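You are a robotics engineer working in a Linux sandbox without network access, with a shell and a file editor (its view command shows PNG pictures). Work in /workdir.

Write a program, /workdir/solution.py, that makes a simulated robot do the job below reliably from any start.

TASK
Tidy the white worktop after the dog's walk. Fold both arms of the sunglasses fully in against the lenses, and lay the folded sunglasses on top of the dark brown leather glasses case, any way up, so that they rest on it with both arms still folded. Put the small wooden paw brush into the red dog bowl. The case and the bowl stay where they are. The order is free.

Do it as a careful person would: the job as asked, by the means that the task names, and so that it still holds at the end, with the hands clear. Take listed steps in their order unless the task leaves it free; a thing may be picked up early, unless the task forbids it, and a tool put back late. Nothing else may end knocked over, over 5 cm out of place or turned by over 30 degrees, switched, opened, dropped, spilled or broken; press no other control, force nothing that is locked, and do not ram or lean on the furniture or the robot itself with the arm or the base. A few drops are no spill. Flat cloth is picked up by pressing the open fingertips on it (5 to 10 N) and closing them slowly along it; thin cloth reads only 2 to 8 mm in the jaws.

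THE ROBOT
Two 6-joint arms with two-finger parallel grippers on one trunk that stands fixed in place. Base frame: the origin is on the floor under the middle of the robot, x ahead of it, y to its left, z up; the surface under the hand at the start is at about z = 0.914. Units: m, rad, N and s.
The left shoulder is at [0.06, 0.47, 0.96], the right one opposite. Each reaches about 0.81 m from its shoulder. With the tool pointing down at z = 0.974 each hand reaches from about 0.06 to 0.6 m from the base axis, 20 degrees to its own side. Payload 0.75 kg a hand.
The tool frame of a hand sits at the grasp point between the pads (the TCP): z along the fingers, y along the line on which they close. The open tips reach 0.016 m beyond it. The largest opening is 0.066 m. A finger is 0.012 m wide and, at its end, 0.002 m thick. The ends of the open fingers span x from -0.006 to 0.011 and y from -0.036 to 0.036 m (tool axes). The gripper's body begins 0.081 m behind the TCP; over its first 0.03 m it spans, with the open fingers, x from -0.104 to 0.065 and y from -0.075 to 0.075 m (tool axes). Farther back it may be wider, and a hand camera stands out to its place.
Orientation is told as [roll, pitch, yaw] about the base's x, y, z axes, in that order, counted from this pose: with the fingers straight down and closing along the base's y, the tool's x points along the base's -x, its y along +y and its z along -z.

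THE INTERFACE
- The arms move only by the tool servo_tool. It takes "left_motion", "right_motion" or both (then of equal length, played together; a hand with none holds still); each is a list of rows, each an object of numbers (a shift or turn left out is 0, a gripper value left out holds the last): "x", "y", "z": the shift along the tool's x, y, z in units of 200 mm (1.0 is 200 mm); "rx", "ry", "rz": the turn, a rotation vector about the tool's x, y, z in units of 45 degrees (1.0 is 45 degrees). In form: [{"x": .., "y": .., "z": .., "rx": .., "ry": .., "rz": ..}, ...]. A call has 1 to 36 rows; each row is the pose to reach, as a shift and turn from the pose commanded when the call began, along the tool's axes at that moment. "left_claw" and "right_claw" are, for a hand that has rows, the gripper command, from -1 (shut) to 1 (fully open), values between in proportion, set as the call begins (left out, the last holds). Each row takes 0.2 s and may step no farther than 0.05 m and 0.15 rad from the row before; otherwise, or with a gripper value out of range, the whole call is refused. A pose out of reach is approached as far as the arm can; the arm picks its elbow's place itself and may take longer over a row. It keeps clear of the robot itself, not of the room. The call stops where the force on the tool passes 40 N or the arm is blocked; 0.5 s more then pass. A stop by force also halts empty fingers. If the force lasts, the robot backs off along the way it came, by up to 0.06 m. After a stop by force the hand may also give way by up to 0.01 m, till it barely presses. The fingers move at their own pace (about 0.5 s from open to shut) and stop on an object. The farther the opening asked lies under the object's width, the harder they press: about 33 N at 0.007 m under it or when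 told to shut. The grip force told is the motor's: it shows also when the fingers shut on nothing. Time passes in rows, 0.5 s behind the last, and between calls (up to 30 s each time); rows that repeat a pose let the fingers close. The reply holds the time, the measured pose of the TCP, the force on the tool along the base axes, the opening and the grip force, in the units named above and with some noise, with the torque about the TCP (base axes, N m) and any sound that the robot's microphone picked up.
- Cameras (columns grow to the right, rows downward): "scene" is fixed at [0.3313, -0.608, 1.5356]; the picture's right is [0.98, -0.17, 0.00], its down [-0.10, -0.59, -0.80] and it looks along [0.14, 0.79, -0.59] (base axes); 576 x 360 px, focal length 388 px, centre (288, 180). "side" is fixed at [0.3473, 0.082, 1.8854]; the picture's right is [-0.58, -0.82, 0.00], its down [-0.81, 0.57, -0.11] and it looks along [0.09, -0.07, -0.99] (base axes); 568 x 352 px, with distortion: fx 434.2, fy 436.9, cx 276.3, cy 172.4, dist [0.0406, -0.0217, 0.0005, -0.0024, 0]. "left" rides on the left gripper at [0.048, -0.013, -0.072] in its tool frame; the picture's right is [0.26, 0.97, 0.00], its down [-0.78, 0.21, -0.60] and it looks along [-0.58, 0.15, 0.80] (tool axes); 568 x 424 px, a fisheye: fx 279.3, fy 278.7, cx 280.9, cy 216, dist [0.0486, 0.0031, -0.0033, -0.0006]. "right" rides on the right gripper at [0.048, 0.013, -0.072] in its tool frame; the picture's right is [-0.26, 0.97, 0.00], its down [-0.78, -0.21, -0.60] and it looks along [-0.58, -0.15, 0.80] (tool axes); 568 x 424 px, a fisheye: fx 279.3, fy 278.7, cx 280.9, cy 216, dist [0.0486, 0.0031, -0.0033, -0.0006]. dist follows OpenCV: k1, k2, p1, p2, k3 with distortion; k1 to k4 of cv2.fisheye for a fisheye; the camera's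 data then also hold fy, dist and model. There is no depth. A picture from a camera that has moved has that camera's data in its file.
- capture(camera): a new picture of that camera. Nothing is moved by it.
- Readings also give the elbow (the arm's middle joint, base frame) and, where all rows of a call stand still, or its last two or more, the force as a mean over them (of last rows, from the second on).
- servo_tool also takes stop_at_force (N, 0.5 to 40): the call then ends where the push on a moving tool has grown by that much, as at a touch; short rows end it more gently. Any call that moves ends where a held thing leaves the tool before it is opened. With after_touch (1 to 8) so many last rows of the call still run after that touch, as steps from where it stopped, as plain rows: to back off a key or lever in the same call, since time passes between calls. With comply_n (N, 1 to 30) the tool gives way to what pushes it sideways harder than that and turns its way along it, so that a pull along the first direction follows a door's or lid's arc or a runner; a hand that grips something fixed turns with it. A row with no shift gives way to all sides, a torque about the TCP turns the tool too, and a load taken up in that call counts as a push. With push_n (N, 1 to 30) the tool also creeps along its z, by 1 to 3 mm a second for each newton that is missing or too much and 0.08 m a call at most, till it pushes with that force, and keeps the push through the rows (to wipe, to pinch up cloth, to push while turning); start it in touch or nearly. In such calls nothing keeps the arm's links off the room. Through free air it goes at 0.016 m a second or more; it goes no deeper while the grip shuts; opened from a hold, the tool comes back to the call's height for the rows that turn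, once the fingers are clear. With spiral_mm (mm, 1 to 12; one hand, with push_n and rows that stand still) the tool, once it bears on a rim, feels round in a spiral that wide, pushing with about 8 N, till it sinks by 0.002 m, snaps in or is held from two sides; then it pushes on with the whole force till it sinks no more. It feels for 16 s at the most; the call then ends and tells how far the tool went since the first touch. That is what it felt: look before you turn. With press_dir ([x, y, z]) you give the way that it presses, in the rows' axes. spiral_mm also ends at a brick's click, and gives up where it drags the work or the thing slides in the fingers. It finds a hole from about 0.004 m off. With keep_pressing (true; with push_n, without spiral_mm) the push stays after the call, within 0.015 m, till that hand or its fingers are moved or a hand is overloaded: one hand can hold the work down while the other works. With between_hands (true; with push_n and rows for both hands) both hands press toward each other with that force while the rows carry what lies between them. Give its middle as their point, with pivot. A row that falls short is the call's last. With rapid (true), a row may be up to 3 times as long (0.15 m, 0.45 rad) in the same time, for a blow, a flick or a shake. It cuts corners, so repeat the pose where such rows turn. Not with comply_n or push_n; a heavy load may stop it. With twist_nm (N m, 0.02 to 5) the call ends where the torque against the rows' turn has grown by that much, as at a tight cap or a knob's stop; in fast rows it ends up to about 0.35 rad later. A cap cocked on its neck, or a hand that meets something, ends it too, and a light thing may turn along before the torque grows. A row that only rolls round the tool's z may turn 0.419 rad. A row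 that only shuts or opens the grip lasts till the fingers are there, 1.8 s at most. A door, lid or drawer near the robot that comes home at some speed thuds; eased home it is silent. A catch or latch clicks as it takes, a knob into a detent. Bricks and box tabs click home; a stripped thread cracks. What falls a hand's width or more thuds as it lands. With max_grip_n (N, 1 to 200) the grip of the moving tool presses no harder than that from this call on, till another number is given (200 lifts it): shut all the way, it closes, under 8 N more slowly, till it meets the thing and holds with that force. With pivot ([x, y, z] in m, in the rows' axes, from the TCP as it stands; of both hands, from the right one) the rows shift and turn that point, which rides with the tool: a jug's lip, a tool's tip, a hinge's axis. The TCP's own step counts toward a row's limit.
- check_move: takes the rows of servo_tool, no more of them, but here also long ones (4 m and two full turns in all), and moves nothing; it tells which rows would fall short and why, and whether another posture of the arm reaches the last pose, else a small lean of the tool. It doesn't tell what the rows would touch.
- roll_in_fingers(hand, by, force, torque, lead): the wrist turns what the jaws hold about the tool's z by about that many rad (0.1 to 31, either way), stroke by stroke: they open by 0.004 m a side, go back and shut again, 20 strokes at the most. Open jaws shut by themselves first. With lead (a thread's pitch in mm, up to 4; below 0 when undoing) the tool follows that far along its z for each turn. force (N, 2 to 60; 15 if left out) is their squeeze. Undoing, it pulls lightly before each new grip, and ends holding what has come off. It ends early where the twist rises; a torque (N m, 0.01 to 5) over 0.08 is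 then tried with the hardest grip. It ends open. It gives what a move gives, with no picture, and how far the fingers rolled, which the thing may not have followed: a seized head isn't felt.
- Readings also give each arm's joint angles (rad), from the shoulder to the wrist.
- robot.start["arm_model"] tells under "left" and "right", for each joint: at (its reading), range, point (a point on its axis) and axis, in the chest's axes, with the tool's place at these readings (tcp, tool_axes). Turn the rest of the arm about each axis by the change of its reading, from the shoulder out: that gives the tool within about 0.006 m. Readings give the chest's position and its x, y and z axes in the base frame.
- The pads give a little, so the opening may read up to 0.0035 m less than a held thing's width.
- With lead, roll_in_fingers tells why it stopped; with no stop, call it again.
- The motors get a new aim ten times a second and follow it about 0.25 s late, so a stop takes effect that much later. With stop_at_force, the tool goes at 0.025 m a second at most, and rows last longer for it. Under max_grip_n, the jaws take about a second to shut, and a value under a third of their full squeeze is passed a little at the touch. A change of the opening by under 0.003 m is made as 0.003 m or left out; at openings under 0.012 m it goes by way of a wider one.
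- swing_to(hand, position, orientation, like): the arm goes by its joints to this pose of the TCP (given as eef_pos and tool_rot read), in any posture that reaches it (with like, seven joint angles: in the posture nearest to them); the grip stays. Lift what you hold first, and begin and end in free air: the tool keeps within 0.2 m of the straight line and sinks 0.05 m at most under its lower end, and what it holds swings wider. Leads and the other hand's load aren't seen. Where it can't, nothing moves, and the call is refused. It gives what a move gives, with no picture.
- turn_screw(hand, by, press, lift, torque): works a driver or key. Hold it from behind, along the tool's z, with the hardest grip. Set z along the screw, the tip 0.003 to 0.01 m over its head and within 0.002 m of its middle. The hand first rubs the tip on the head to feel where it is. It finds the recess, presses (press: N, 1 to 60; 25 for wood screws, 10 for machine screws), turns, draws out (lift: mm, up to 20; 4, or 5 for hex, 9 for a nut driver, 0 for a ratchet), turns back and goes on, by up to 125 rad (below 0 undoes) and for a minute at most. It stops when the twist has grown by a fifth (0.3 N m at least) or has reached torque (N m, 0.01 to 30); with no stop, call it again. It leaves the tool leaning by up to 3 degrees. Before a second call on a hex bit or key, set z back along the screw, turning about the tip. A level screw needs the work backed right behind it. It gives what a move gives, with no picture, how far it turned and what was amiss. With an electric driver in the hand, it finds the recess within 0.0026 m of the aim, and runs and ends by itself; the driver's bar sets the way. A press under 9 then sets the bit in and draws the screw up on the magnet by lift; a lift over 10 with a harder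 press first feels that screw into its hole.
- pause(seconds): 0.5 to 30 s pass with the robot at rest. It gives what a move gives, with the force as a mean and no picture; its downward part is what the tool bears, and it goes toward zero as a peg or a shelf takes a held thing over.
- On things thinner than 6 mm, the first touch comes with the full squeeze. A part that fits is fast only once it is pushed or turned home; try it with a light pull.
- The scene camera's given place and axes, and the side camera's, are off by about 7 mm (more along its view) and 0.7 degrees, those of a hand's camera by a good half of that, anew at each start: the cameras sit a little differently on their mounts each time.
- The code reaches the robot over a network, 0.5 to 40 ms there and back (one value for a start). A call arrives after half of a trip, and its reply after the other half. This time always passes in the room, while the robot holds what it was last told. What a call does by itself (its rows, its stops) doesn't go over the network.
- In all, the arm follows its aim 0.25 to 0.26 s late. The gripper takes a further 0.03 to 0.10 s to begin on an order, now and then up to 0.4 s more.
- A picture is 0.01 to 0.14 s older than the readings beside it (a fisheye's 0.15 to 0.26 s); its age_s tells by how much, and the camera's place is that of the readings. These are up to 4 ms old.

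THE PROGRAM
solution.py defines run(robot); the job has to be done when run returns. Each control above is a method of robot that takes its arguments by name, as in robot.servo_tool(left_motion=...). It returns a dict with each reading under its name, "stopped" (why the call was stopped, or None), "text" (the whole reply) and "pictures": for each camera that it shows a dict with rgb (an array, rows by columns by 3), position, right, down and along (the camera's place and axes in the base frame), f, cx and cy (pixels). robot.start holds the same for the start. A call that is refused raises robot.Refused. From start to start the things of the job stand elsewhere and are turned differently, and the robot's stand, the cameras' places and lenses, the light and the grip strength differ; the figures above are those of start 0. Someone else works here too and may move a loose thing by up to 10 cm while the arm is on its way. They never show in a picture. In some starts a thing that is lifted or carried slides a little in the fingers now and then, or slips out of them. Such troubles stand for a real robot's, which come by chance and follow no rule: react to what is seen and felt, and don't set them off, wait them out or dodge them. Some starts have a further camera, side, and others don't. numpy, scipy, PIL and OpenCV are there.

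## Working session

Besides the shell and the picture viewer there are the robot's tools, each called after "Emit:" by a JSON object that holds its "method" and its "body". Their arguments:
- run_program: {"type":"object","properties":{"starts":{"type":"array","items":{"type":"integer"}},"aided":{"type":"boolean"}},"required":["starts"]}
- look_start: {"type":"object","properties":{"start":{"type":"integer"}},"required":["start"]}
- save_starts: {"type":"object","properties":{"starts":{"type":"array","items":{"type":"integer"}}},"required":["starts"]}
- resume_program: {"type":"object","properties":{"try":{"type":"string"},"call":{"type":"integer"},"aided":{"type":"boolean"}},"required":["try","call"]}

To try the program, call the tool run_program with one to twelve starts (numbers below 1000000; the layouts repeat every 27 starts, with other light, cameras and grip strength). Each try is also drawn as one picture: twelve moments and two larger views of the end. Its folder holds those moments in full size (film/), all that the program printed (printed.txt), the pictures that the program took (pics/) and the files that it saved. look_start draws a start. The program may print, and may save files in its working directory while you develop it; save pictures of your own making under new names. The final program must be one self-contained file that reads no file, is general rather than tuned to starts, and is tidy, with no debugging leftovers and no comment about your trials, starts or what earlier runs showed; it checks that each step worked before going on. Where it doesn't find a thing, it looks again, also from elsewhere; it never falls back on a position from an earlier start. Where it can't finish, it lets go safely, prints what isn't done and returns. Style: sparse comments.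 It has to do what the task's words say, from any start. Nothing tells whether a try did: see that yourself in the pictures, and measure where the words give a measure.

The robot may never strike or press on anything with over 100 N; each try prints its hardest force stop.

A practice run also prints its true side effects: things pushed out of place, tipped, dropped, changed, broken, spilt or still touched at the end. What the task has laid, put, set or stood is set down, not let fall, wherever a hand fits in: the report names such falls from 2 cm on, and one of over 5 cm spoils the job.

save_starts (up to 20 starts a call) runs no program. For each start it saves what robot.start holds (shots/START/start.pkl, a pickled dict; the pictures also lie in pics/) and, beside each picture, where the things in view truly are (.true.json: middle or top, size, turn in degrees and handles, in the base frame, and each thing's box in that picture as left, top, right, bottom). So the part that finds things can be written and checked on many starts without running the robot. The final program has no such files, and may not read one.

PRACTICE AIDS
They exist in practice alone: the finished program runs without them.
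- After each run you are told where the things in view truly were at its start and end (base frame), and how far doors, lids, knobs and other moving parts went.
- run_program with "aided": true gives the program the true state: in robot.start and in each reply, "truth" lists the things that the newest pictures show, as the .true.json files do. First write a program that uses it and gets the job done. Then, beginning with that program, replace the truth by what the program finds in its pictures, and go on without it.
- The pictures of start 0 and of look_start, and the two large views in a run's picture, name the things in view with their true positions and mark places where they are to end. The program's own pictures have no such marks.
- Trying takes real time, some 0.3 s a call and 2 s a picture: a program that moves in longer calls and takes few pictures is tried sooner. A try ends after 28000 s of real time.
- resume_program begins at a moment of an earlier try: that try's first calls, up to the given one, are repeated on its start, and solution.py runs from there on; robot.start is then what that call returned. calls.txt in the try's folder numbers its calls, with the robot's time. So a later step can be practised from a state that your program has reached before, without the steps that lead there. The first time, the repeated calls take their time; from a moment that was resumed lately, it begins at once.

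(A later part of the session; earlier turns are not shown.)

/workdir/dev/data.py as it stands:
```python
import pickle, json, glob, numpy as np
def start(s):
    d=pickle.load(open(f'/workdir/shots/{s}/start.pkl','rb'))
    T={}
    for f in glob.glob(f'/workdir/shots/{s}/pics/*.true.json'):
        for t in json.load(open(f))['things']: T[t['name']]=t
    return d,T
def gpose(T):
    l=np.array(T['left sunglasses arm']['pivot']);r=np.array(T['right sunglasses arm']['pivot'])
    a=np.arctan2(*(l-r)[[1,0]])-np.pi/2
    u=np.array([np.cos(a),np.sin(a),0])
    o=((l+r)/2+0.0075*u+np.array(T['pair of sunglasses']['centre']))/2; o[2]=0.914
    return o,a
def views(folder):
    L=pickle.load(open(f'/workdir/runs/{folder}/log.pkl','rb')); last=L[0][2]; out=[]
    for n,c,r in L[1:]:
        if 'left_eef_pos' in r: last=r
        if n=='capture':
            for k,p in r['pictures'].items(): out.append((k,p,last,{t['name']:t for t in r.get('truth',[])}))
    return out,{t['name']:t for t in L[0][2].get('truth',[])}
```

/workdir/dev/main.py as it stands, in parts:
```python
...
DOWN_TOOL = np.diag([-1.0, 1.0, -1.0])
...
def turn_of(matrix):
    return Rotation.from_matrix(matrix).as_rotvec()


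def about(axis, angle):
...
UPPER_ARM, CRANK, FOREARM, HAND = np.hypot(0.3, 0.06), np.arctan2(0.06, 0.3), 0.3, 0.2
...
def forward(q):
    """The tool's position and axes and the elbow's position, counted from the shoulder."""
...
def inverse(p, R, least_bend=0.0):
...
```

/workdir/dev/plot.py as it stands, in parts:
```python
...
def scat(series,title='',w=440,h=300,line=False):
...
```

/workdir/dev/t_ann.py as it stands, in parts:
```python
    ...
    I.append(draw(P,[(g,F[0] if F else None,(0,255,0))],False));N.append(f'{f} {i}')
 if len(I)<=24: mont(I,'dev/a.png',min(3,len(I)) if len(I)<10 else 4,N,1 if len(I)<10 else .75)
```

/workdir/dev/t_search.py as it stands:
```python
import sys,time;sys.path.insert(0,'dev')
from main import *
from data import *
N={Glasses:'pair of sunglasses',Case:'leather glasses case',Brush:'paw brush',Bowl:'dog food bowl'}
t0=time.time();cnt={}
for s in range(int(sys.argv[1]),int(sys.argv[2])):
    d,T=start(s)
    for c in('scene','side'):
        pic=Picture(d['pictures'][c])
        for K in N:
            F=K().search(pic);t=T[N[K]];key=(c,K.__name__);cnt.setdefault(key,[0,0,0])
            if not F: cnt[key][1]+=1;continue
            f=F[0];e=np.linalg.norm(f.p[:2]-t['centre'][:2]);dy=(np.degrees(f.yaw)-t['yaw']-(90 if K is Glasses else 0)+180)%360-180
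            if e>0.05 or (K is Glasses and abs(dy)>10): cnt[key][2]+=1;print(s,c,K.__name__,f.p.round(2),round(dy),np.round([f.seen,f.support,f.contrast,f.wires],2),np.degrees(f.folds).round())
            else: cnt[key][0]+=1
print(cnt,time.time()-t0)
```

```bash
cd /workdir && sed -i 's/,f.wires\]/]/' dev/t_search.py && (python dev/t_search.py 0 20 & python dev/t_search.py 20 40; wait)
```

```text
6 scene Glasses [ 0.5  -0.11  0.92] 179 [1.   0.9  0.92] [0. 0.]
10 scene Glasses [ 0.47 -0.09  0.91] -179 [1.   1.   0.92] [0. 0.]
10 side Glasses [ 0.5  -0.1   0.91] -179 [1.  1.  0.9] [0. 0.]
{('scene', 'Glasses'): [18, 0, 2], ('scene', 'Case'): [19, 1, 0], ('scene', 'Brush'): [20, 0, 0], ('scene', 'Bowl'): [19, 1, 0], ('side', 'Glasses'): [19, 0, 1], ('side', 'Case'): [18, 2, 0], ('side', 'Brush'): [20, 0, 0], ('side', 'Bowl'): [20, 0, 0]} 23.548094272613525
23 scene Glasses [ 0.48 -0.12  0.91] 180 [1.   0.92 1.  ] [0. 0.]
24 scene Glasses [0.42 0.02 0.91] -180 [1.   0.96 1.  ] [0. 0.]
28 scene Glasses [ 0.46 -0.09  0.91] -179 [1.   0.98 1.  ] [0. 0.]
35 scene Glasses [ 0.42 -0.21  0.91] -179 [1.   0.98 0.98] [0. 0.]
{('scene', 'Glasses'): [15, 1, 4], ('scene', 'Case'): [20, 0, 0], ('scene', 'Brush'): [20, 0, 0], ('scene', 'Bowl'): [18, 2, 0], ('side', 'Glasses'): [20, 0, 0], ('side', 'Case'): [18, 2, 0], ('side', 'Brush'): [20, 0, 0], ('side', 'Bowl'): [18, 2, 0]} 23.813395500183105
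```

Emit:
{"method": "run_program", "body": {"starts": [4,21,9,10,13,16,17,18], "aided": true}}

```text
start 4: the program ran to its end; ended at 222 s after 113 calls; force stops 2, the hardest at 40 N; side effects: none; picture: runs/017_start4/film.png
truly, at the start (base frame, m): left sunglasses arm middle [0.535, -0.107, 0.997], turned to 0.0 degrees (shut 0.0, open 87.0); right sunglasses arm middle [0.518, -0.247, 0.997], turned to 0.0 degrees (shut 0.0, open 87.0); pair of sunglasses middle [0.524, -0.177, 0.917], turned -97.0 degrees; leather glasses case middle [0.48, -0.03, 0.93], turned -7.0 degrees; paw brush middle [0.599, -0.036, 0.931], turned -97.0 degrees; dog food bowl middle [0.622, 0.158, 0.941], turned 80.0 degrees
truly, at the end (base frame, m): left sunglasses arm middle [0.476, -0.03, 0.958], turned to 87.0 degrees (shut 0.0, open 87.0); right sunglasses arm middle [0.475, -0.03, 0.965], turned to 81.8 degrees (shut 0.0, open 87.0); pair of sunglasses middle [0.476, -0.029, 0.95], turned 173.0 degrees; leather glasses case middle [0.48, -0.03, 0.93], turned -7.0 degrees; paw brush middle [0.623, 0.157, 0.941], turned 151.0 degrees; dog food bowl middle [0.622, 0.158, 0.941], turned 80.0 degrees; right drawer middle [0.563, -0.585, 0.741], slid to 0.0 (shut 0.0, open 0.42); crate bolt middle [0.358, -0.288, 0.641], slid to 0.0 (shut 0.0, open 0.043)
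truly, parts that move: left sunglasses arm turns from 0 (shut) to 87 (open) degrees: 0 at the start, 0 to 87 on the way, 87 at the end; right sunglasses arm turns from 0 (shut) to 87 (open) degrees: 0 at the start, 0 to 81.9 on the way, 81.8 at the end; right drawer slides from 0 (shut) to 420 (open) mm: 0 at the start, 0 to 0 on the way, 0 at the end; crate bolt slides from 0 (shut) to 43 (open) mm: 0 at the start, 0 to 0 on the way, 0 at the end; left drawer slides from 0 (shut) to 420 (open) mm: 0 at the start, 0 to 0 on the way, 0 at the end; jar clasp turns from 0 (shut) to 75 (open) degrees: 0 at the start, 0 to 0 on the way, 0 at the end
   !! 44 stopped in row 2 (right hand): the force on the tool passed its limit  {}
   !! 46 stopped in row 2 (right hand): the force on the tool passed its limit  {}
calls 113 sim 222.0 real 237

start 21: the program ran to its end; ended at 241 s after 119 calls; force stops 0; side effects: none; picture: runs/017_start21/film.png
truly, at the start (base frame, m): left sunglasses arm middle [0.482, -0.019, 0.997], turned to 0.0 degrees (shut 0.0, open 87.0); right sunglasses arm middle [0.474, -0.16, 0.997], turned to 0.0 degrees (shut 0.0, open 87.0); pair of sunglasses middle [0.475, -0.089, 0.917], turned -94.0 degrees; leather glasses case middle [0.447, 0.065, 0.93], turned -15.0 degrees; paw brush middle [0.583, 0.032, 0.931], turned 65.0 degrees; dog food bowl middle [0.455, 0.231, 0.941], turned -1.0 degrees
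truly, at the end (base frame, m): left sunglasses arm middle [0.444, 0.065, 0.958], turned to 87.0 degrees (shut 0.0, open 87.0); right sunglasses arm middle [0.444, 0.065, 0.965], turned to 81.8 degrees (shut 0.0, open 87.0); pair of sunglasses middle [0.444, 0.066, 0.95], turned 164.0 degrees; leather glasses case middle [0.447, 0.064, 0.93], turned -15.0 degrees; paw brush middle [0.456, 0.231, 0.941], turned 135.0 degrees; dog food bowl middle [0.455, 0.231, 0.941], turned -1.0 degrees; right drawer middle [0.537, -0.495, 0.741], slid to 0.0 (shut 0.0, open 0.42)
truly, parts that move: left sunglasses arm turns from 0 (shut) to 87 (open) degrees: 0 at the start, 0 to 87 on the way, 87 at the end; right sunglasses arm turns from 0 (shut) to 87 (open) degrees: 0 at the start, 0 to 81.8 on the way, 81.8 at the end; right drawer slides from 0 (shut) to 420 (open) mm: 0 at the start, 0 to 0 on the way, 0 at the end; left drawer slides from 0 (shut) to 420 (open) mm: 0 at the start, 0 to 0 on the way, 0 at the end; jar clasp turns from 0 (shut) to 75 (open) degrees: 0 at the start, 0 to 0 on the way, 0 at the end; crate bolt slides from 0 (shut) to 43 (open) mm: 0 at the start, 0 to 0 on the way, 0 at the end; treat jar lid turns from 0 (shut) to 150 (open) degrees: -0 at the start, -0 to -0 on the way, -0 at the end

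calls 119 sim 241.0 real 259

start 9: the program ran to its end; ended at 261 s after 128 calls; force stops 0; side effects: none; picture: runs/017_start9/film.png
truly, at the start (base frame, m): left sunglasses arm middle [0.43, 0.057, 0.997], turned to 0.0 degrees (shut 0.0, open 87.0); right sunglasses arm middle [0.424, -0.084, 0.997], turned to 0.0 degrees (shut 0.0, open 87.0); pair of sunglasses middle [0.425, -0.014, 0.917], turned -92.0 degrees; leather glasses case middle [0.321, 0.115, 0.93], turned -84.0 degrees; paw brush middle [0.514, 0.162, 0.931], turned 60.0 degrees; dog food bowl middle [0.477, 0.356, 0.941], turned 159.0 degrees; jar clasp middle [0.667, 0.172, 1.08], turned to 0.0 degrees (shut 0.0, open 75.0); brass post box middle [0.699, -0.617, 1.093], turned -145.0 degrees; snap hook middle [0.62, 0.153, 0.931], turned -124.0 degrees; post box lid middle [0.695, -0.612, 1.274], turned to -0.0 degrees (shut 0.0, open 115.0); treat jar lid middle [0.697, 0.199, 1.131], turned to -0.0 degrees (shut 0.0, open 150.0)
truly, at the end (base frame, m): left sunglasses arm middle [0.323, 0.126, 0.958], turned to 87.0 degrees (shut 0.0, open 87.0); right sunglasses arm middle [0.323, 0.125, 0.965], turned to 81.8 degrees (shut 0.0, open 87.0); pair of sunglasses middle [0.322, 0.126, 0.95], turned -84.0 degrees; leather glasses case middle [0.321, 0.115, 0.93], turned -84.0 degrees; paw brush middle [0.48, 0.349, 0.941], turned 105.0 degrees; dog food bowl middle [0.477, 0.356, 0.941], turned 159.0 degrees; right drawer middle [0.496, -0.418, 0.741], slid to 0.0 (shut 0.0, open 0.42)
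truly, parts that move: left sunglasses arm turns from 0 (shut) to 87 (open) degrees: 0 at the start, 0 to 87 on the way, 87 at the end; right sunglasses arm turns from 0 (shut) to 87 (open) degrees: 0 at the start, 0 to 81.8 on the way, 81.8 at the end; jar clasp turns from 0 (shut) to 75 (open) degrees: 0 at the start, 0 to 0 on the way, 0 at the end; post box lid turns from 0 (shut) to 115 (open) degrees: -0 at the start, -0 to -0 on the way, -0 at the end; treat jar lid turns from 0 (shut) to 150 (open) degrees: -0 at the start, -0 to -0 on the way, -0 at the end; right drawer slides from 0 (shut) to 420 (open) mm: 0 at the start, 0 to 0 on the way, 0 at the end; left drawer slides from 0 (shut) to 420 (open) mm: 0 at the start, 0 to 0 on the way, 0 at the end; crate bolt slides from 0 (shut) to 43 (open) mm: 0 at the start, 0 to 0 on the way, 0 at the end

calls 128 sim 260.9 real 297

start 10: the program ran to its end; ended at 310 s after 172 calls; force stops 12, the hardest at 40 N; side effects: none; picture: runs/017_start10/film.png
truly, at the start (base frame, m): left sunglasses arm middle [0.494, -0.032, 0.997], turned to 0.0 degrees (shut 0.0, open 87.0); right sunglasses arm middle [0.483, -0.173, 0.997], turned to 0.0 degrees (shut 0.0, open 87.0); pair of sunglasses middle [0.486, -0.102, 0.917], turned -95.0 degrees; leather glasses case middle [0.417, 0.12, 0.93], turned 68.0 degrees; paw brush middle [0.569, 0.015, 0.931], turned 82.0 degrees; dog food bowl middle [0.6, 0.2, 0.941], turned -95.0 degrees
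truly, at the end (base frame, m): left sunglasses arm middle [0.413, 0.113, 0.958], turned to 87.0 degrees (shut 0.0, open 87.0); right sunglasses arm middle [0.413, 0.113, 0.965], turned to 81.8 degrees (shut 0.0, open 87.0); pair of sunglasses middle [0.412, 0.114, 0.95], turned -113.0 degrees; leather glasses case middle [0.415, 0.121, 0.93], turned 66.0 degrees; paw brush middle [0.602, 0.195, 0.941], turned 125.0 degrees; dog food bowl middle [0.6, 0.2, 0.941], turned -95.0 degrees; right drawer middle [0.54, -0.509, 0.741], slid to 0.0 (shut 0.0, open 0.42)
truly, parts that move: left sunglasses arm turns from 0 (shut) to 87 (open) degrees: 0 at the start, 0 to 87 on the way, 87 at the end; right sunglasses arm turns from 0 (shut) to 87 (open) degrees: 0 at the start, 0 to 82.1 on the way, 81.8 at the end; right drawer slides from 0 (shut) to 420 (open) mm: 0 at the start, 0 to 0 on the way, 0 at the end; left drawer slides from 0 (shut) to 420 (open) mm: 0 at the start, 0 to 0 on the way, 0 at the end; jar clasp turns from 0 (shut) to 75 (open) degrees: 0 at the start, 0 to 0 on the way, 0 at the end; crate bolt slides from 0 (shut) to 43 (open) mm: 0 at the start, 0 to 0 on the way, 0 at the end
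   !! 48 stopped in row 1 (left hand): the force on the tool passed its limit a {}
   !! 57 stopped in row 10 (left hand): the force on the tool passed its limit  {}
   !! 59 stopped in row 10 (left hand): the force on the tool passed its limit  {}
   !! 61 stopped in row 7 (left hand): the force on the tool passed its limit a {}
Setback: the left arm stopped: stopped in row 7 (left hand): the force on the tool passed its limit at 40 N (the readings are from after the stop); the commanded pose is now the measured one
   !! 64 stopped in row 5 (left hand): the force on the tool passed its limit a {}
   !! 66 stopped in row 8 (left hand): the force on the tool passed its limit a {}
   !! 68 stopped in row 16 (left hand): the force on the tool passed its limit  {}
   !! 71 stopped in row 5 (left hand): the force on the tool passed its limit a {}
   !! 73 stopped in row 5 (left hand): the force on the tool passed its limit a {}
   !! 75 stopped in row 7 (left hand): the force on the tool passed its limit a {}
   !! 129 stopped in row 14 (right hand): the held thing left the tool; the comm {}
Setback: the right arm stopped: stopped in row 14 (right hand): the held thing left the tool; the commanded pose is now the measured one
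   !! 154 stopped in row 11 (left hand): the force on the tool passed its limit  {}
   !! 156 stopped in row 9 (left hand): the force on the tool passed its limit a {}
calls 172 sim 310.0 real 319

start 13: the program ran to its end; ended at 161 s after 84 calls; force stops 0; side effects: none; picture: runs/017_start13/film.png
truly, at the start (base frame, m): left sunglasses arm middle [0.459, 0.065, 0.997], turned to 0.0 degrees (shut 0.0, open 87.0); right sunglasses arm middle [0.464, -0.076, 0.997], turned to 0.0 degrees (shut 0.0, open 87.0); pair of sunglasses middle [0.459, -0.006, 0.917], turned -88.0 degrees; leather glasses case middle [0.357, 0.154, 0.93], turned 162.0 degrees; paw brush middle [0.526, 0.055, 0.931], turned 97.0 degrees; dog food bowl middle [0.418, 0.34, 0.941], turned 178.0 degrees; jar clasp middle [0.686, 0.198, 1.08], turned to 0.0 degrees (shut 0.0, open 75.0); snap hook middle [0.64, 0.175, 0.931], turned -120.0 degrees
truly, at the end (base frame, m): left sunglasses arm middle [0.366, 0.151, 0.958], turned to 87.0 degrees (shut 0.0, open 87.0); right sunglasses arm middle [0.367, 0.151, 0.965], turned to 81.8 degrees (shut 0.0, open 87.0); pair of sunglasses middle [0.366, 0.15, 0.95], turned -19.0 degrees; leather glasses case middle [0.357, 0.154, 0.93], turned 162.0 degrees; paw brush middle [0.426, 0.335, 0.941], turned 149.0 degrees; dog food bowl middle [0.418, 0.34, 0.941], turned 178.0 degrees; right drawer middle [0.561, -0.403, 0.741], slid to 0.0 (shut 0.0, open 0.42)
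truly, parts that move: left sunglasses arm turns from 0 (shut) to 87 (open) degrees: 0 at the start, 0 to 87 on the way, 87 at the end; right sunglasses arm turns from 0 (shut) to 87 (open) degrees: 0 at the start, 0 to 81.8 on the way, 81.8 at the end; jar clasp turns from 0 (shut) to 75 (open) degrees: 0 at the start, 0 to 0 on the way, 0 at the end; right drawer slides from 0 (shut) to 420 (open) mm: 0 at the start, 0 to 0 on the way, 0 at the end; left drawer slides from 0 (shut) to 420 (open) mm: 0 at the start, 0 to 0 on the way, 0 at the end; crate bolt slides from 0 (shut) to 43 (open) mm: 0 at the start, 0 to 0 on the way, 0 at the end

calls 84 sim 160.7 real 172

start 16: the program ran to its end; ended at 385 s after 219 calls; force stops 14, the hardest at 40 N; side effects: none; picture: runs/017_start16/film.png
truly, at the start (base frame, m): left sunglasses arm middle [0.495, -0.015, 0.997], turned to 0.0 degrees (shut 0.0, open 87.0); right sunglasses arm middle [0.493, -0.157, 0.997], turned to 0.0 degrees (shut 0.0, open 87.0); pair of sunglasses middle [0.492, -0.086, 0.917], turned -91.0 degrees; leather glasses case middle [0.375, 0.004, 0.93], turned -57.0 degrees; paw brush middle [0.55, 0.054, 0.931], turned 64.0 degrees; dog food bowl middle [0.513, 0.254, 0.941], turned 29.0 degrees
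truly, at the end (base frame, m): left sunglasses arm middle [0.369, 0.013, 0.958], turned to 87.0 degrees (shut 0.0, open 87.0); right sunglasses arm middle [0.37, 0.013, 0.965], turned to 81.8 degrees (shut 0.0, open 87.0); pair of sunglasses middle [0.369, 0.013, 0.95], turned -55.0 degrees; leather glasses case middle [0.376, 0.005, 0.93], turned -57.0 degrees; paw brush middle [0.517, 0.25, 0.941], turned 135.0 degrees; dog food bowl middle [0.513, 0.254, 0.941], turned 29.0 degrees; right drawer middle [0.573, -0.488, 0.741], slid to 0.0 (shut 0.0, open 0.42)
truly, parts that move: left sunglasses arm turns from 0 (shut) to 87 (open) degrees: 0 at the start, 0 to 87 on the way, 87 at the end; right sunglasses arm turns from 0 (shut) to 87 (open) degrees: 0 at the start, 0 to 81.8 on the way, 81.8 at the end; right drawer slides from 0 (shut) to 420 (open) mm: 0 at the start, 0 to 0 on the way, 0 at the end; left drawer slides from 0 (shut) to 420 (open) mm: 0 at the start, 0 to 0 on the way, 0 at the end; jar clasp turns from 0 (shut) to 75 (open) degrees: 0 at the start, 0 to 0 on the way, 0 at the end; crate bolt slides from 0 (shut) to 43 (open) mm: 0 at the start, 0 to 0 on the way, 0 at the end
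Setback: the sunglasses moved
   !! 51 stopped in row 6 (left hand): the held thing left the tool; the comman {}
Setback: the left arm stopped: stopped in row 6 (left hand): the held thing left the tool; the commanded pose is now the measured one
   !! 73 stopped in row 11 (left hand): the force on the tool passed its limit  {}
   !! 75 stopped in row 11 (left hand): the force on the tool passed its limit  {}
   !! 77 stopped in row 16 (left hand): the force on the tool passed its limit  {}
Setback: the left arm stopped: stopped in row 16 (left hand): the force on the tool passed its limit at 40 N (the readings are from after the stop); the commanded pose is now the measured one
   !! 80 stopped in row 5 (left hand): the force on the tool passed its limit a {}
   !! 82 stopped in row 6 (left hand): the force on the tool passed its limit a {}
   !! 84 stopped in row 9 (left hand): the force on the tool passed its limit a {}
   !! 87 stopped in row 5 (left hand): the force on the tool passed its limit a {}
   !! 89 stopped in row 8 (left hand): the force on the tool passed its limit a {}
   !! 91 stopped in row 9 (left hand): the force on the tool passed its limit a {}
   !! 118 stopped in row 11 (left hand): the force on the tool passed its limit  {}
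   !! 120 stopped in row 11 (left hand): the force on the tool passed its limit  {}
   !! 122 stopped in row 16 (left hand): the force on the tool passed its limit  {}
Setback: the left arm stopped: stopped in row 16 (left hand): the force on the tool passed its limit at 40 N (the readings are from after the stop); the commanded pose is now the measured one
   !! 125 stopped in row 6 (left hand): the force on the tool passed its limit a {}
   !! 149 stopped in row 11 (left hand): the force on the tool passed its limit  {}
Setback: no proper hold of the sunglasses
calls 219 sim 384.4 real 416

start 17: the program ran to its end; ended at 175 s after 85 calls; force stops 0; side effects: none; picture: runs/017_start17/film.png
truly, at the start (base frame, m): left sunglasses arm middle [0.474, -0.062, 0.997], turned to 0.0 degrees (shut 0.0, open 87.0); right sunglasses arm middle [0.487, -0.202, 0.997], turned to 0.0 degrees (shut 0.0, open 87.0); pair of sunglasses middle [0.478, -0.132, 0.917], turned -85.0 degrees; leather glasses case middle [0.354, 0.05, 0.93], turned 11.0 degrees; paw brush middle [0.559, -0.078, 0.931], turned 117.0 degrees; dog food bowl middle [0.538, 0.185, 0.941], turned -85.0 degrees; jar clasp middle [0.693, 0.084, 1.08], turned to 0.0 degrees (shut 0.0, open 75.0); snap hook middle [0.649, 0.059, 0.931], turned -117.0 degrees; treat jar lid middle [0.719, 0.115, 1.131], turned to -0.0 degrees (shut 0.0, open 150.0); dog biscuit middle [0.701, 0.117, 1.021], turned -34.0 degrees; dog biscuit middle [0.695, 0.129, 0.998], turned 88.0 degrees
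truly, at the end (base frame, m): left sunglasses arm middle [0.348, 0.047, 0.958], turned to 87.0 degrees (shut 0.0, open 87.0); right sunglasses arm middle [0.347, 0.047, 0.965], turned to 81.8 degrees (shut 0.0, open 87.0); pair of sunglasses middle [0.348, 0.048, 0.95], turned -169.0 degrees; leather glasses case middle [0.354, 0.05, 0.93], turned 11.0 degrees; paw brush middle [0.544, 0.178, 0.941], turned 133.0 degrees; dog food bowl middle [0.538, 0.185, 0.941], turned -85.0 degrees; crate bolt middle [0.339, -0.277, 0.641], slid to 0.0 (shut 0.0, open 0.043)
truly, parts that move: left sunglasses arm turns from 0 (shut) to 87 (open) degrees: 0 at the start, 0 to 87 on the way, 87 at the end; right sunglasses arm turns from 0 (shut) to 87 (open) degrees: 0 at the start, 0 to 81.9 on the way, 81.8 at the end; jar clasp turns from 0 (shut) to 75 (open) degrees: 0 at the start, 0 to 0 on the way, 0 at the end; treat jar lid turns from 0 (shut) to 150 (open) degrees: -0 at the start, -0 to -0 on the way, -0 at the end; crate bolt slides from 0 (shut) to 43 (open) mm: 0 at the start, 0 to 0 on the way, 0 at the end; left drawer slides from 0 (shut) to 420 (open) mm: 0 at the start, 0 to 0 on the way, 0 at the end; right drawer slides from 0 (shut) to 420 (open) mm: 0 at the start, 0 to 0 on the way, 0 at the end

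calls 85 sim 175.2 real 189

start 18: the program ran to its end; ended at 576 s after 317 calls; force stops 25, the hardest at 40 N; side effects: none; picture: runs/017_start18/film.png
truly, at the start (base frame, m): left sunglasses arm middle [0.491, -0.031, 0.997], turned to 0.0 degrees (shut 0.0, open 87.0); right sunglasses arm middle [0.482, -0.172, 0.997], turned to 0.0 degrees (shut 0.0, open 87.0); pair of sunglasses middle [0.484, -0.102, 0.917], turned -94.0 degrees; leather glasses case middle [0.391, 0.041, 0.93], turned 83.0 degrees; paw brush middle [0.577, -0.003, 0.931], turned -56.0 degrees; dog food bowl middle [0.528, 0.233, 0.941], turned -93.0 degrees
truly, at the end (base frame, m): left sunglasses arm middle [0.523, 0.033, 0.925], turned to 87.0 degrees (shut 0.0, open 87.0); right sunglasses arm middle [0.522, 0.032, 0.932], turned to 81.8 degrees (shut 0.0, open 87.0); pair of sunglasses middle [0.522, 0.034, 0.917], turned -141.0 degrees; leather glasses case middle [0.391, 0.04, 0.93], turned 83.0 degrees; paw brush middle [0.53, 0.232, 0.941], turned 134.0 degrees; dog food bowl middle [0.528, 0.233, 0.941], turned -93.0 degrees; right drawer middle [0.546, -0.507, 0.741], slid to 0.0 (shut 0.0, open 0.42)
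truly, parts that move: left sunglasses arm turns from 0 (shut) to 87 (open) degrees: 0 at the start, 0 to 87 on the way, 87 at the end; right sunglasses arm turns from 0 (shut) to 87 (open) degrees: 0 at the start, 0 to 81.9 on the way, 81.8 at the end; right drawer slides from 0 (shut) to 420 (open) mm: 0 at the start, 0 to 0 on the way, 0 at the end; left drawer slides from 0 (shut) to 420 (open) mm: 0 at the start, 0 to 0 on the way, 0 at the end; jar clasp turns from 0 (shut) to 75 (open) degrees: 0 at the start, 0 to 0 on the way, 0 at the end; crate bolt slides from 0 (shut) to 43 (open) mm: 0 at the start, 0 to 0 on the way, 0 at the end; treat jar lid turns from 0 (shut) to 150 (open) degrees: -0 at the start, -0 to -0 on the way, -0 at the end
 the force on the tool passed its limit  {}
   !! 83 stopped in row 5 (left hand): the force on the tool passed its limit a {}
   !! 111 stopped in row 10 (left hand): the force on the tool passed its limit  {}
   !! 113 stopped in row 12 (left hand): the force on the tool passed its limit  {}
   !! 115 stopped in row 19 (left hand): the force on the tool passed its limit  {}
Setback: the left arm stopped: stopped in row 19 (left hand): the force on the tool passed its limit at 40 N (the readings are from after the stop); the commanded pose is now the measured one
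   !! 118 stopped in row 6 (left hand): the force on the tool passed its limit a {}
   !! 120 stopped in row 6 (left hand): the force on the tool passed its limit a {}
   !! 122 stopped in row 10 (left hand): the force on the tool passed its limit  {}
   !! 125 stopped in row 6 (left hand): the force on the tool passed its limit a {}
   !! 127 stopped in row 7 (left hand): the force on the tool passed its limit a {}
   !! 129 stopped in row 15 (left hand): the force on the tool passed its limit  {}
   !! 132 stopped in row 6 (left hand): the force on the tool passed its limit a {}
   !! 134 stopped in row 7 (left hand): the force on the tool passed its limit a {}
   !! 136 stopped in row 17 (left hand): the force on the tool passed its limit  {}
   !! 146 None {'heard': 'thud'}
Setback: lost sight of the paw brush
Setback: no proper hold of the sunglasses
Setback: no proper hold of the sunglasses
Setback: the sunglasses moved
   !! 255 stopped in row 27 (right hand): the held thing left the tool; the comm {}
Setback: the right arm stopped: stopped in row 27 (right hand): the held thing left the tool; the commanded pose is now the measured one
   !! 296 stopped in row 12 (left hand): the force on the tool passed its limit  {}
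   !! 298 stopped in row 4 (left hand): the force on the tool passed its limit a {}
   !! 300 stopped in row 4 (left hand): the force on the tool passed its limit a {}
Setback: the left arm stopped: stopped in row 4 (left hand): the force on the tool passed its limit at 40 N (the readings are from after the stop); the commanded pose is now the measured one
   !! 303 stopped in row 6 (left hand): the force on the tool passed its limit a {}
   !! 305 stopped in row 5 (left hand): the force on the tool passed its limit a {}
   !! 307 stopped in row 12 (left hand): the force on the tool passed its limit  {}
Not done: laying the sunglasses on the case
calls 317 sim 576.1 real 601
```

```bash
cd /workdir && cat > dev/stops.py <<'E'
import sys,pickle,glob
sys.path.insert(0,'/workdir/dev')
from main import *
np.set_printoptions(suppress=True,linewidth=200,precision=2)
def rq(r,h):
    p=np.array(r[h+'_eef_pos'])-[.06,.47*(1 if h=='left' else -1),.96]
    return inverse(p,Rotation.from_euler('xyz',r[h+'_tool_rot']).as_matrix()@DOWN_TOOL)
if __name__=='__main__':
  for arg in sys.argv[1:]:
    f,_,sel=arg.partition(':');a,b=map(int,sel.split('-'))
    L=pickle.load(open(f'runs/{f}/log.pkl','rb'));last=L[0][2]
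    for i,(n,k,r) in enumerate(L):
        h=k.get('hand') or next((h for h in('left','right') if h+'_motion' in k),None)
        if h:
            q=rq(r,h)
            if a<=i<=b: print(i,n[:5],h[0],len(k.get(h+'_motion',[])),'b',round(q[2]-CRANK,2),'dq',q-rq(last,h),'F',(about(2,-q[0])@r[h+'_contact_force']).round(),np.array(r[h+'_eef_pos'])*1e3,str(r['stopped'])[8:17],{k:v for k,v in r.items() if 'stopped' in k and k!='stopped' and 0})
            last=r
E
python dev/stops.py 017_start16:66-95 017_start10:44-62; python - <<'E'
import pickle
L=pickle.load(open('/workdir/runs/017_start16/log.pkl','rb'))
print(L[73][2]['text']);print(L[75][2]['text'][:600])
E
```

```text
66 servo l 5 b 0.64 dq [-0.01  0.04 -0.04  0.    0.   -0.02] F [-30.   1.  -4.] [562.3  60.8 963.1]  {}
67 servo l 2 b 0.65 dq [-0.   -0.    0.    0.01  0.   -0.01] F [14.  0. -4.] [560.4  60.1 962.4]  {}
68 servo l 9 b 0.59 dq [-0.02  0.07 -0.06  0.   -0.02 -0.01] F [-30.   1.  -2.] [564.4  45.2 943.4]  {}
70 servo l 4 b 0.58 dq [-0.    0.01 -0.01 -0.    0.    0.  ] F [-13.   0.  -1.] [565.2  44.2 942.7]  {}
71 servo l 7 b 0.53 dq [-0.   -0.01 -0.05  0.01  0.06 -0.02] F [ -2.  -1. -10.] [563.2  44.9 960.6]  {}
73 servo l 19 b 0.4 dq [ 0.01 -0.01 -0.13  0.04  0.13 -0.1 ] F [-9.  1.  1.] [ 565.1   55.4 1005.7] in row 11 {}
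74 swing l 0 b 0.4 dq [ 0.  0. -0. -0.  0.  0.] F [-3.  0. -4.] [ 565.1   55.3 1005.3]  {}
75 servo l 28 b 0.4 dq [-0.    0.01 -0.    0.   -0.    0.  ] F [-36.  -0. -10.] [ 565.    53.6 1000.2] in row 11 {}
76 swing l 0 b 0.4 dq [ 0.    0.    0.   -0.   -0.    0.01] F [ 6.  1. -1.] [564.9  53.  999.7]  {}
77 servo l 33 b 0.38 dq [-0.    0.02 -0.02 -0.    0.01  0.  ] F [-15.   0.  -5.] [564.2  50.2 989.9] in row 16 {}
78 swing l 0 b 0.39 dq [ 0.   -0.    0.01 -0.   -0.    0.  ] F [18.  1.  2.] [564.2  50.4 988.9]  {}
79 servo l 4 b 0.39 dq [0. 0. 0. 0. 0. 0.] F [18.  1.  2.] [564.2  50.4 988.9]  {}
80 servo l 16 b 0.42 dq [-0.   -0.01  0.03  0.01 -0.02 -0.04] F [-34.  -1.  -8.] [563.9  50.4 986.7] in row 5  {}
81 swing l 0 b 0.42 dq [-0. -0.  0.  0. -0. -0.] F [21. -0.  4.] [563.8  50.3 986.7]  {}
82 servo l 26 b 0.42 dq [-0.01 -0.01  0.    0.01 -0.01 -0.04] F [-32.  -1. -10.] [563.9  48.5 989.7] in row 6  {}
83 swing l 0 b 0.41 dq [ 0.    0.   -0.01 -0.    0.01 -0.  ] F [-25.  -0. -10.] [564.   48.5 993.5]  {}
84 servo l 24 b 0.44 dq [ 0.   -0.    0.03 -0.   -0.02  0.01] F [-28.   0.  -8.] [563.8  49.3 987.2] in row 9  {}
85 swing l 0 b 0.43 dq [-0.  0. -0.  0.  0.  0.] F [17. -0.  2.] [564.1  49.1 987.7]  {}
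86 servo l 4 b 0.43 dq [0. 0. 0. 0. 0. 0.] F [25. -0.  6.] [564.1  49.1 987.7]  {}
87 servo l 14 b 0.48 dq [-0.01 -0.02  0.05  0.03 -0.04 -0.08] F [-5. -1.  1.] [563.9  47.8 986.4] in row 5  {}
88 swing l 0 b 0.47 dq [ 0. -0. -0. -0.  0.  0.] F [8. 1. 1.] [563.8  48.2 987.4]  {}
89 servo l 23 b 0.51 dq [-0.01 -0.01  0.03  0.01 -0.04 -0.05] F [-9. -0. -3.] [564.   46.8 981.2] in row 8  {}
90 swing l 0 b 0.52 dq [-0.   -0.    0.01 -0.   -0.    0.  ] F [-4.  0. -5.] [562.9  47.3 977.1]  {}
91 servo l 32 b 0.53 dq [-0.01 -0.01  0.01  0.03 -0.02 -0.08] F [-0. -1. -1.] [565.3  46.1 978.6] in row 9  {}
92 swing l 0 b 0.53 dq [ 0. -0. -0. -0.  0.  0.] F [18. -1.  3.] [565.2  46.2 978.8]  {}
93 servo l 4 b 0.53 dq [0. 0. 0. 0. 0. 0.] F [19. -0.  4.] [565.2  46.2 978.8]  {}
94 servo l 12 b 0.66 dq [-0.04 -0.04  0.13  0.12 -0.14 -0.41] F [37. -0.  3.] [565.2  43.5 963.5]  {}
45 servo l 5 b 0.46 dq [-0.01  0.04 -0.04  0.01  0.   -0.01] F [-37.   1.  -7.] [556.3  13.4 964.6]  {}
46 servo l 2 b 0.46 dq [ 0.    0.01 -0.   -0.   -0.   -0.  ] F [-32.  -1.  -4.] [557.8  14.6 960.7]  {}
47 servo l 2 b 0.46 dq [-0.   -0.01  0.   -0.   -0.   -0.  ] F [34.  1.  1.] [557.6  14.6 965.6]  {}
48 servo l 2 b 0.47 dq [-0.   -0.01  0.01  0.   -0.01 -0.  ] F [-14.  -0.  -4.] [558.4  14.3 969.6] in row 1  {}
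49 swing l 0 b 0.47 dq [ 0.    0.   -0.   -0.    0.01  0.  ] F [-3.  1. -3.] [558.1  14.7 969.7]  {}
50 servo l 2 b 0.47 dq [-0. -0.  0.  0. -0. -0.] F [26.  1.  2.] [557.2  14.3 969.3]  {}
51 servo l 2 b 0.48 dq [-0.   -0.    0.01 -0.   -0.01 -0.  ] F [39.  0.  4.] [557.   14.4 966.2]  {}
52 servo l 9 b 0.34 dq [-0.01  0.11 -0.14  0.    0.03 -0.01] F [-38.   0.  -5.] [563.8   0.3 942. ]  {}
54 servo l 4 b 0.33 dq [-0.    0.   -0.01  0.01  0.01 -0.01] F [-35.   1.   0.] [563.4   0.1 941.6]  {}
55 servo l 6 b 0.23 dq [-0.    0.01 -0.1   0.01  0.07 -0.03] F [-9. -0. -9.] [563.   -0.5 966.2]  {}
57 servo l 24 b 0.3 dq [ 0.02 -0.14  0.07  0.03  0.07 -0.06] F [-35.   0. -11.] [ 556.1   27.  1024.6] in row 10 {}
58 swing l 0 b 0.3 dq [-0. -0.  0. -0.  0.  0.] F [-21.   0. -10.] [ 554.7   26.4 1025.3]  {}
59 servo l 35 b 0.35 dq [ 0.   -0.01  0.05  0.   -0.03  0.  ] F [-22.  -0.  -8.] [ 557.4   28.9 1016.7] in row 10 {}
60 swing l 0 b 0.36 dq [ 0.   -0.    0.01 -0.   -0.01  0.  ] F [28. -0.  7.] [ 557.7   28.7 1015.2]  {}
61 servo l 28 b 0.34 dq [ 0.    0.   -0.02  0.01  0.01 -0.01] F [-14.   2.  -6.] [ 560.    32.  1018.4] in row 7  {}
62 swing l 0 b 0.34 dq [-0. -0. -0.  0.  0. -0.] F [8. 1. 2.] [ 559.6   31.9 1019.3]  {}
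time_s: 145.8
left_eef_pos: [0.5651, 0.0554, 1.0057]
left_tool_rot: [0.31, -0.524, -1.728]
left_contact_force: [-7.1, 5.5, 0.7]
left_torque: [0.19, 0.14, -0.05]
left_grip_width: 0.0355
left_grip_force: 20.2
left_joint angles: [0.595, 0.815, 0.0, 0.597, 0.326, 1.223, -1.082]
left_elbow: [0.2751, 0.3249, 1.1231]
right_eef_pos: [0.248, -0.4683, 1.0271]
right_tool_rot: [0.011, -0.392, -0.036]
right_contact_force: [0.1, -2.2, -1.7]
right_torque: [0.05, -0.23, 0.03]
right_grip_width: 0.0659
right_grip_force: 0.1
right_joint angles: [0.023, -0.859, 0.0, 2.395, -0.014, 1.213, 0.061]
right_elbow: [-0.128, -0.4739, 1.2008]
left joints allow a turn about the tool's z of: [1.92, -4.014]
chest position: [-0.0002, -0.0001, 0.96]
chest axes: [[1.0, 0.0, 0.0], [0.0, 1.0, 0.0], [0.0, 0.0, 1.0]]
stops so far: 1, the hardest at 40 N
stopped in row 11 (left hand): the force on the tool passed its limit at 40 N (the readings are from after the stop); the commanded pose is now the measured one
time_s: 149.1
left_eef_pos: [0.565, 0.0536, 1.0002]
left_tool_rot: [0.304, -0.52, -1.728]
left_contact_force: [-30.2, 20.1, -10.0]
left_torque: [-0.15, -0.37, 0.22]
left_grip_width: 0.0355
left_grip_force: 20.9
left_joint angles: [0.597, 0.827, 0.0, 0.586, 0.326, 1.227, -1.082]
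left_elbow: [0.276, 0.3232, 1.119]
right_eef_pos: [0.248, -0.4682, 1.0271]
right_tool_rot: [0.011, -0.392, -0.036]
right_contact_force: [-0.4, -2.3, -1.8]
right_torque: [0.09, -0.23, 0.02]
right_grip_width: 0.0659
right_grip_force: 0.0
right_joint angles: [0.023, -0.859, 0.0, 2.395, -0.014, 1.213, 0.061]
right_elbow: [-
```

```bash
cd /workdir && cat > dev/tau.py <<'E'
from stops import *
def jac(q):
    p,R,_=forward(q+1e-6*np.eye(6));p0,R0,_=forward(q)
    return np.c_[p-p0,turn_of(R@R0.T)].T/1e-6
if __name__=='__main__':
  import matplotlib;matplotlib.use('Agg');import matplotlib.pyplot as P
  fig,A=P.subplots(3,4,figsize=(16,10))
  for c,f in enumerate(['017_start10','017_start16','017_start18','017_start17']):
    L=pickle.load(open(f'runs/{f}/log.pkl','rb'));D=[]
    for i,(n,k,r) in enumerate(L):
        h='left'
        if h+'_motion' in k:
            q=rq(r,h);J=jac(q);w=np.r_[r[h+'_contact_force'],r[h+'_torque']]
            D.append([q[2]-CRANK,*(J.T@w+.05**2*np.linalg.solve(J,w))])
    D=np.array(D)
    for r,j in enumerate((2,3,5)): A[r,c].plot(D[:,0],D[:,j],'.');A[r,c].set_title(f'{f} tau{j}');A[r,c].grid()
  P.tight_layout();P.savefig('dev/a.png',dpi=80)
E
PYTHONPATH=dev python dev/tau.py 2>&1 | tail -3; cat dev/plot.py | head -20
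```

```text
  File "/workdir/dev/main.py", line 7, in <module>
    import cv2
ModuleNotFoundError: No module named 'cv2'
import numpy as np, cv2
COL=[(220,0,0),(0,150,0),(0,0,220),(200,140,0),(160,0,160),(0,160,160),(90,90,90)]
def scat(series,title='',w=440,h=300,line=False):
    im=np.full((h,w,3),255,np.uint8)
    X=np.concatenate([s[0] for s in series]);Y=np.concatenate([s[1] for s in series])
    x0,x1,y0,y1=X.min(),X.max()+1e-9,Y.min(),Y.max()+1e-9
    f=lambda x,y:(int(50+(x-x0)/(x1-x0)*(w-60)),int(h-20-(y-y0)/(y1-y0)*(h-40)))
    for t in np.linspace(0,1,5):
        y=y0+t*(y1-y0);x=x0+t*(x1-x0)
        cv2.line(im,f(x0,y),f(x1,y),(225,225,225));cv2.putText(im,'%.3g'%y,(0,f(x0,y)[1]),0,0.35,(0,0,0));cv2.putText(im,'%.3g'%x,(f(x,y0)[0]-20,h-5),0,0.35,(0,0,0))
    if y0<0<y1: cv2.line(im,f(x0,0),f(x1,0),(120,120,120))
    for k,s in enumerate(series):
        P=[f(x,y) for x,y in zip(*s)]
        for p in P: cv2.circle(im,p,1,COL[k%7],-1)
        if line: cv2.polylines(im,[np.array(P)],False,COL[k%7])
    cv2.putText(im,title,(60,12),0,0.45,(0,0,0))
    return im
```

```bash
cd /workdir && cat > dev/tau.py <<'E'
from stops import *
from plot import scat
def jac(q):
    p,R,_=forward(q+1e-6*np.eye(6));p0,R0,_=forward(q)
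    return np.c_[p-p0,turn_of(R@R0.T)].T/1e-6
if __name__=='__main__':
  cols=[]
  for c,f in enumerate(['017_start10','017_start16','017_start18','017_start17']):
    L=pickle.load(open(f'runs/{f}/log.pkl','rb'));S=[]
    for h in('left','right'):
      D=[]
      for i,(n,k,r) in enumerate(L):
        if h+'_motion' in k:
            q=rq(r,h);J=jac(q);w=np.r_[r[h+'_contact_force'],r[h+'_torque']]
            D.append([q[2]-CRANK,*(J.T@w+.05**2*np.linalg.solve(J,w))])
      S.append(np.array(D))
    cols.append(np.vstack([scat([(D[:,0],D[:,j]) for D in S],f'{f} tau{j}') for j in(2,3,5)]))
  cv2.imwrite('dev/a.png',np.hstack(cols)[...,::-1])
E
python dev/tau.py 2>&1 | tail -3
```

```text
(no output)
```

View /workdir/dev/a.png

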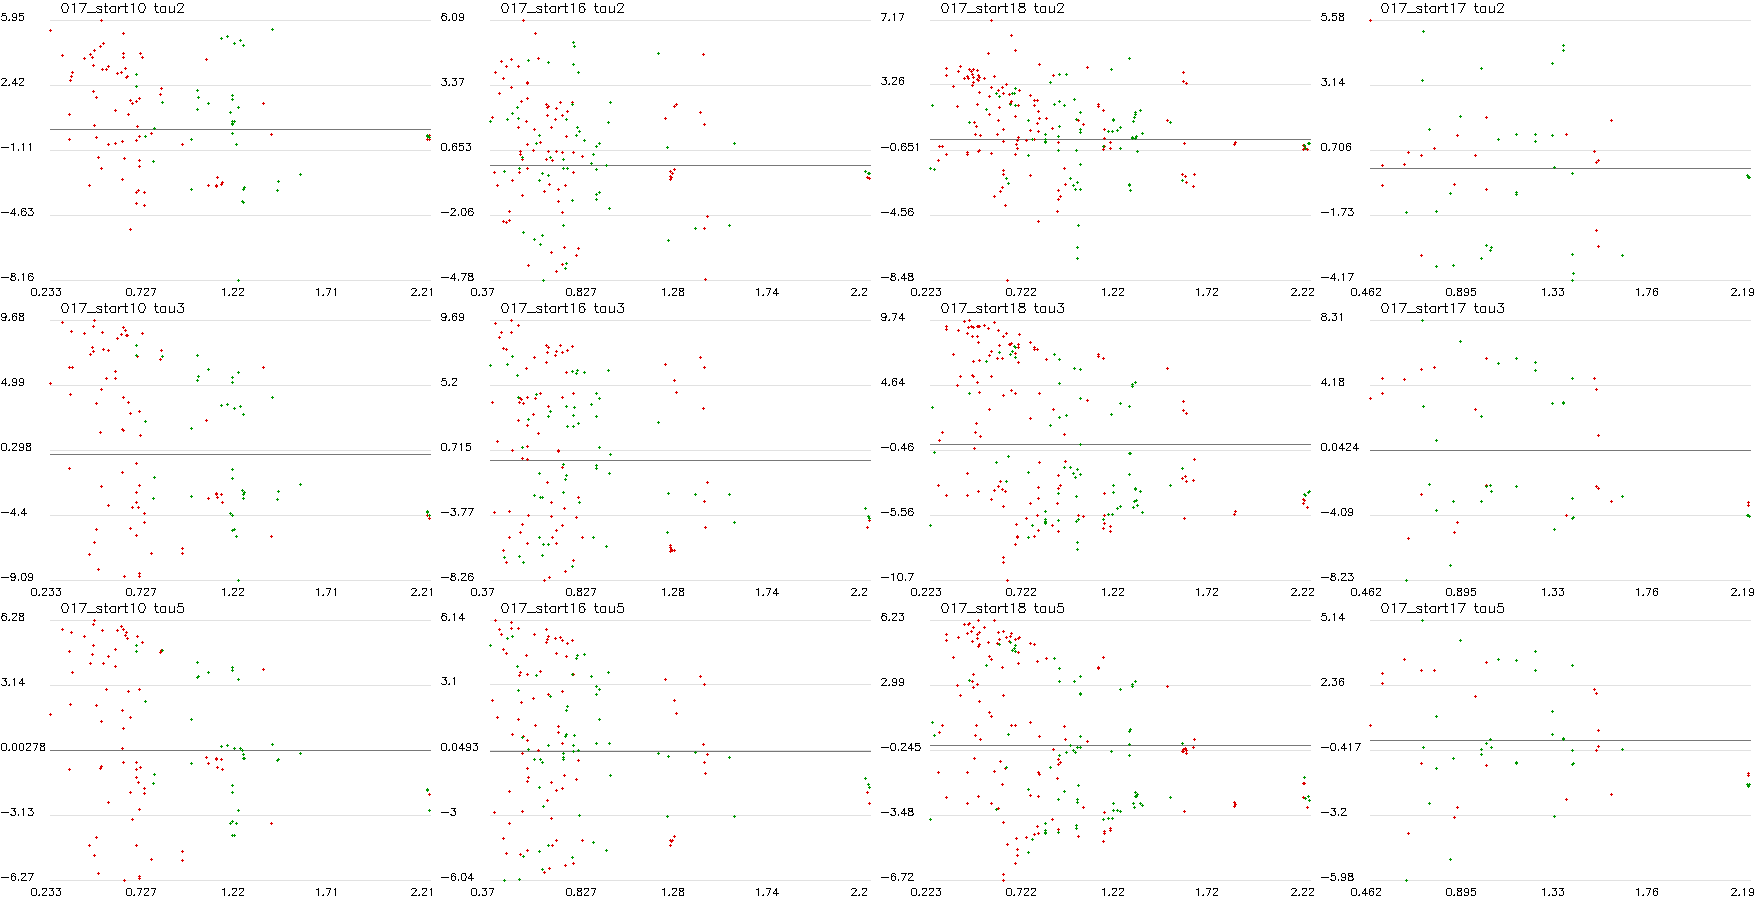

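```bash
cd /workdir && cat > dev/tau.py <<'E'
from stops import *
from plot import scat
def wr(q):
    p,R,_=forward(q);return p-HAND*R[...,2]
def jac(q): return (wr(q+1e-6*np.eye(6)[:3])-wr(q)).T/1e-6
def tau(r,h,lam=.055):
    q=rq(r,h);J=jac(q);w=np.array(r[h+'_contact_force']);return J.T@w+lam**2*np.linalg.solve(J,w)
if __name__=='__main__':
  cols=[]
  for c,f in enumerate(['017_start10','017_start16','017_start18','017_start17']):
    L=pickle.load(open(f'runs/{f}/log.pkl','rb'));S=[]
    for h in('left','right'):
      S.append(np.array([[rq(r,h)[2]-CRANK,*tau(r,h,float(sys.argv[1]))] for n,k,r in L if h+'_motion' in k]))
    cols.append(np.vstack([scat([(D[:,0],D[:,j]) for D in S],f'{f} tau{j}') for j in(1,2,3)]))
  cv2.imwrite('dev/a.png',np.hstack(cols)[...,::-1])
E
python dev/tau.py .055 2>&1 | tail -3
```

```text
(no output)
```

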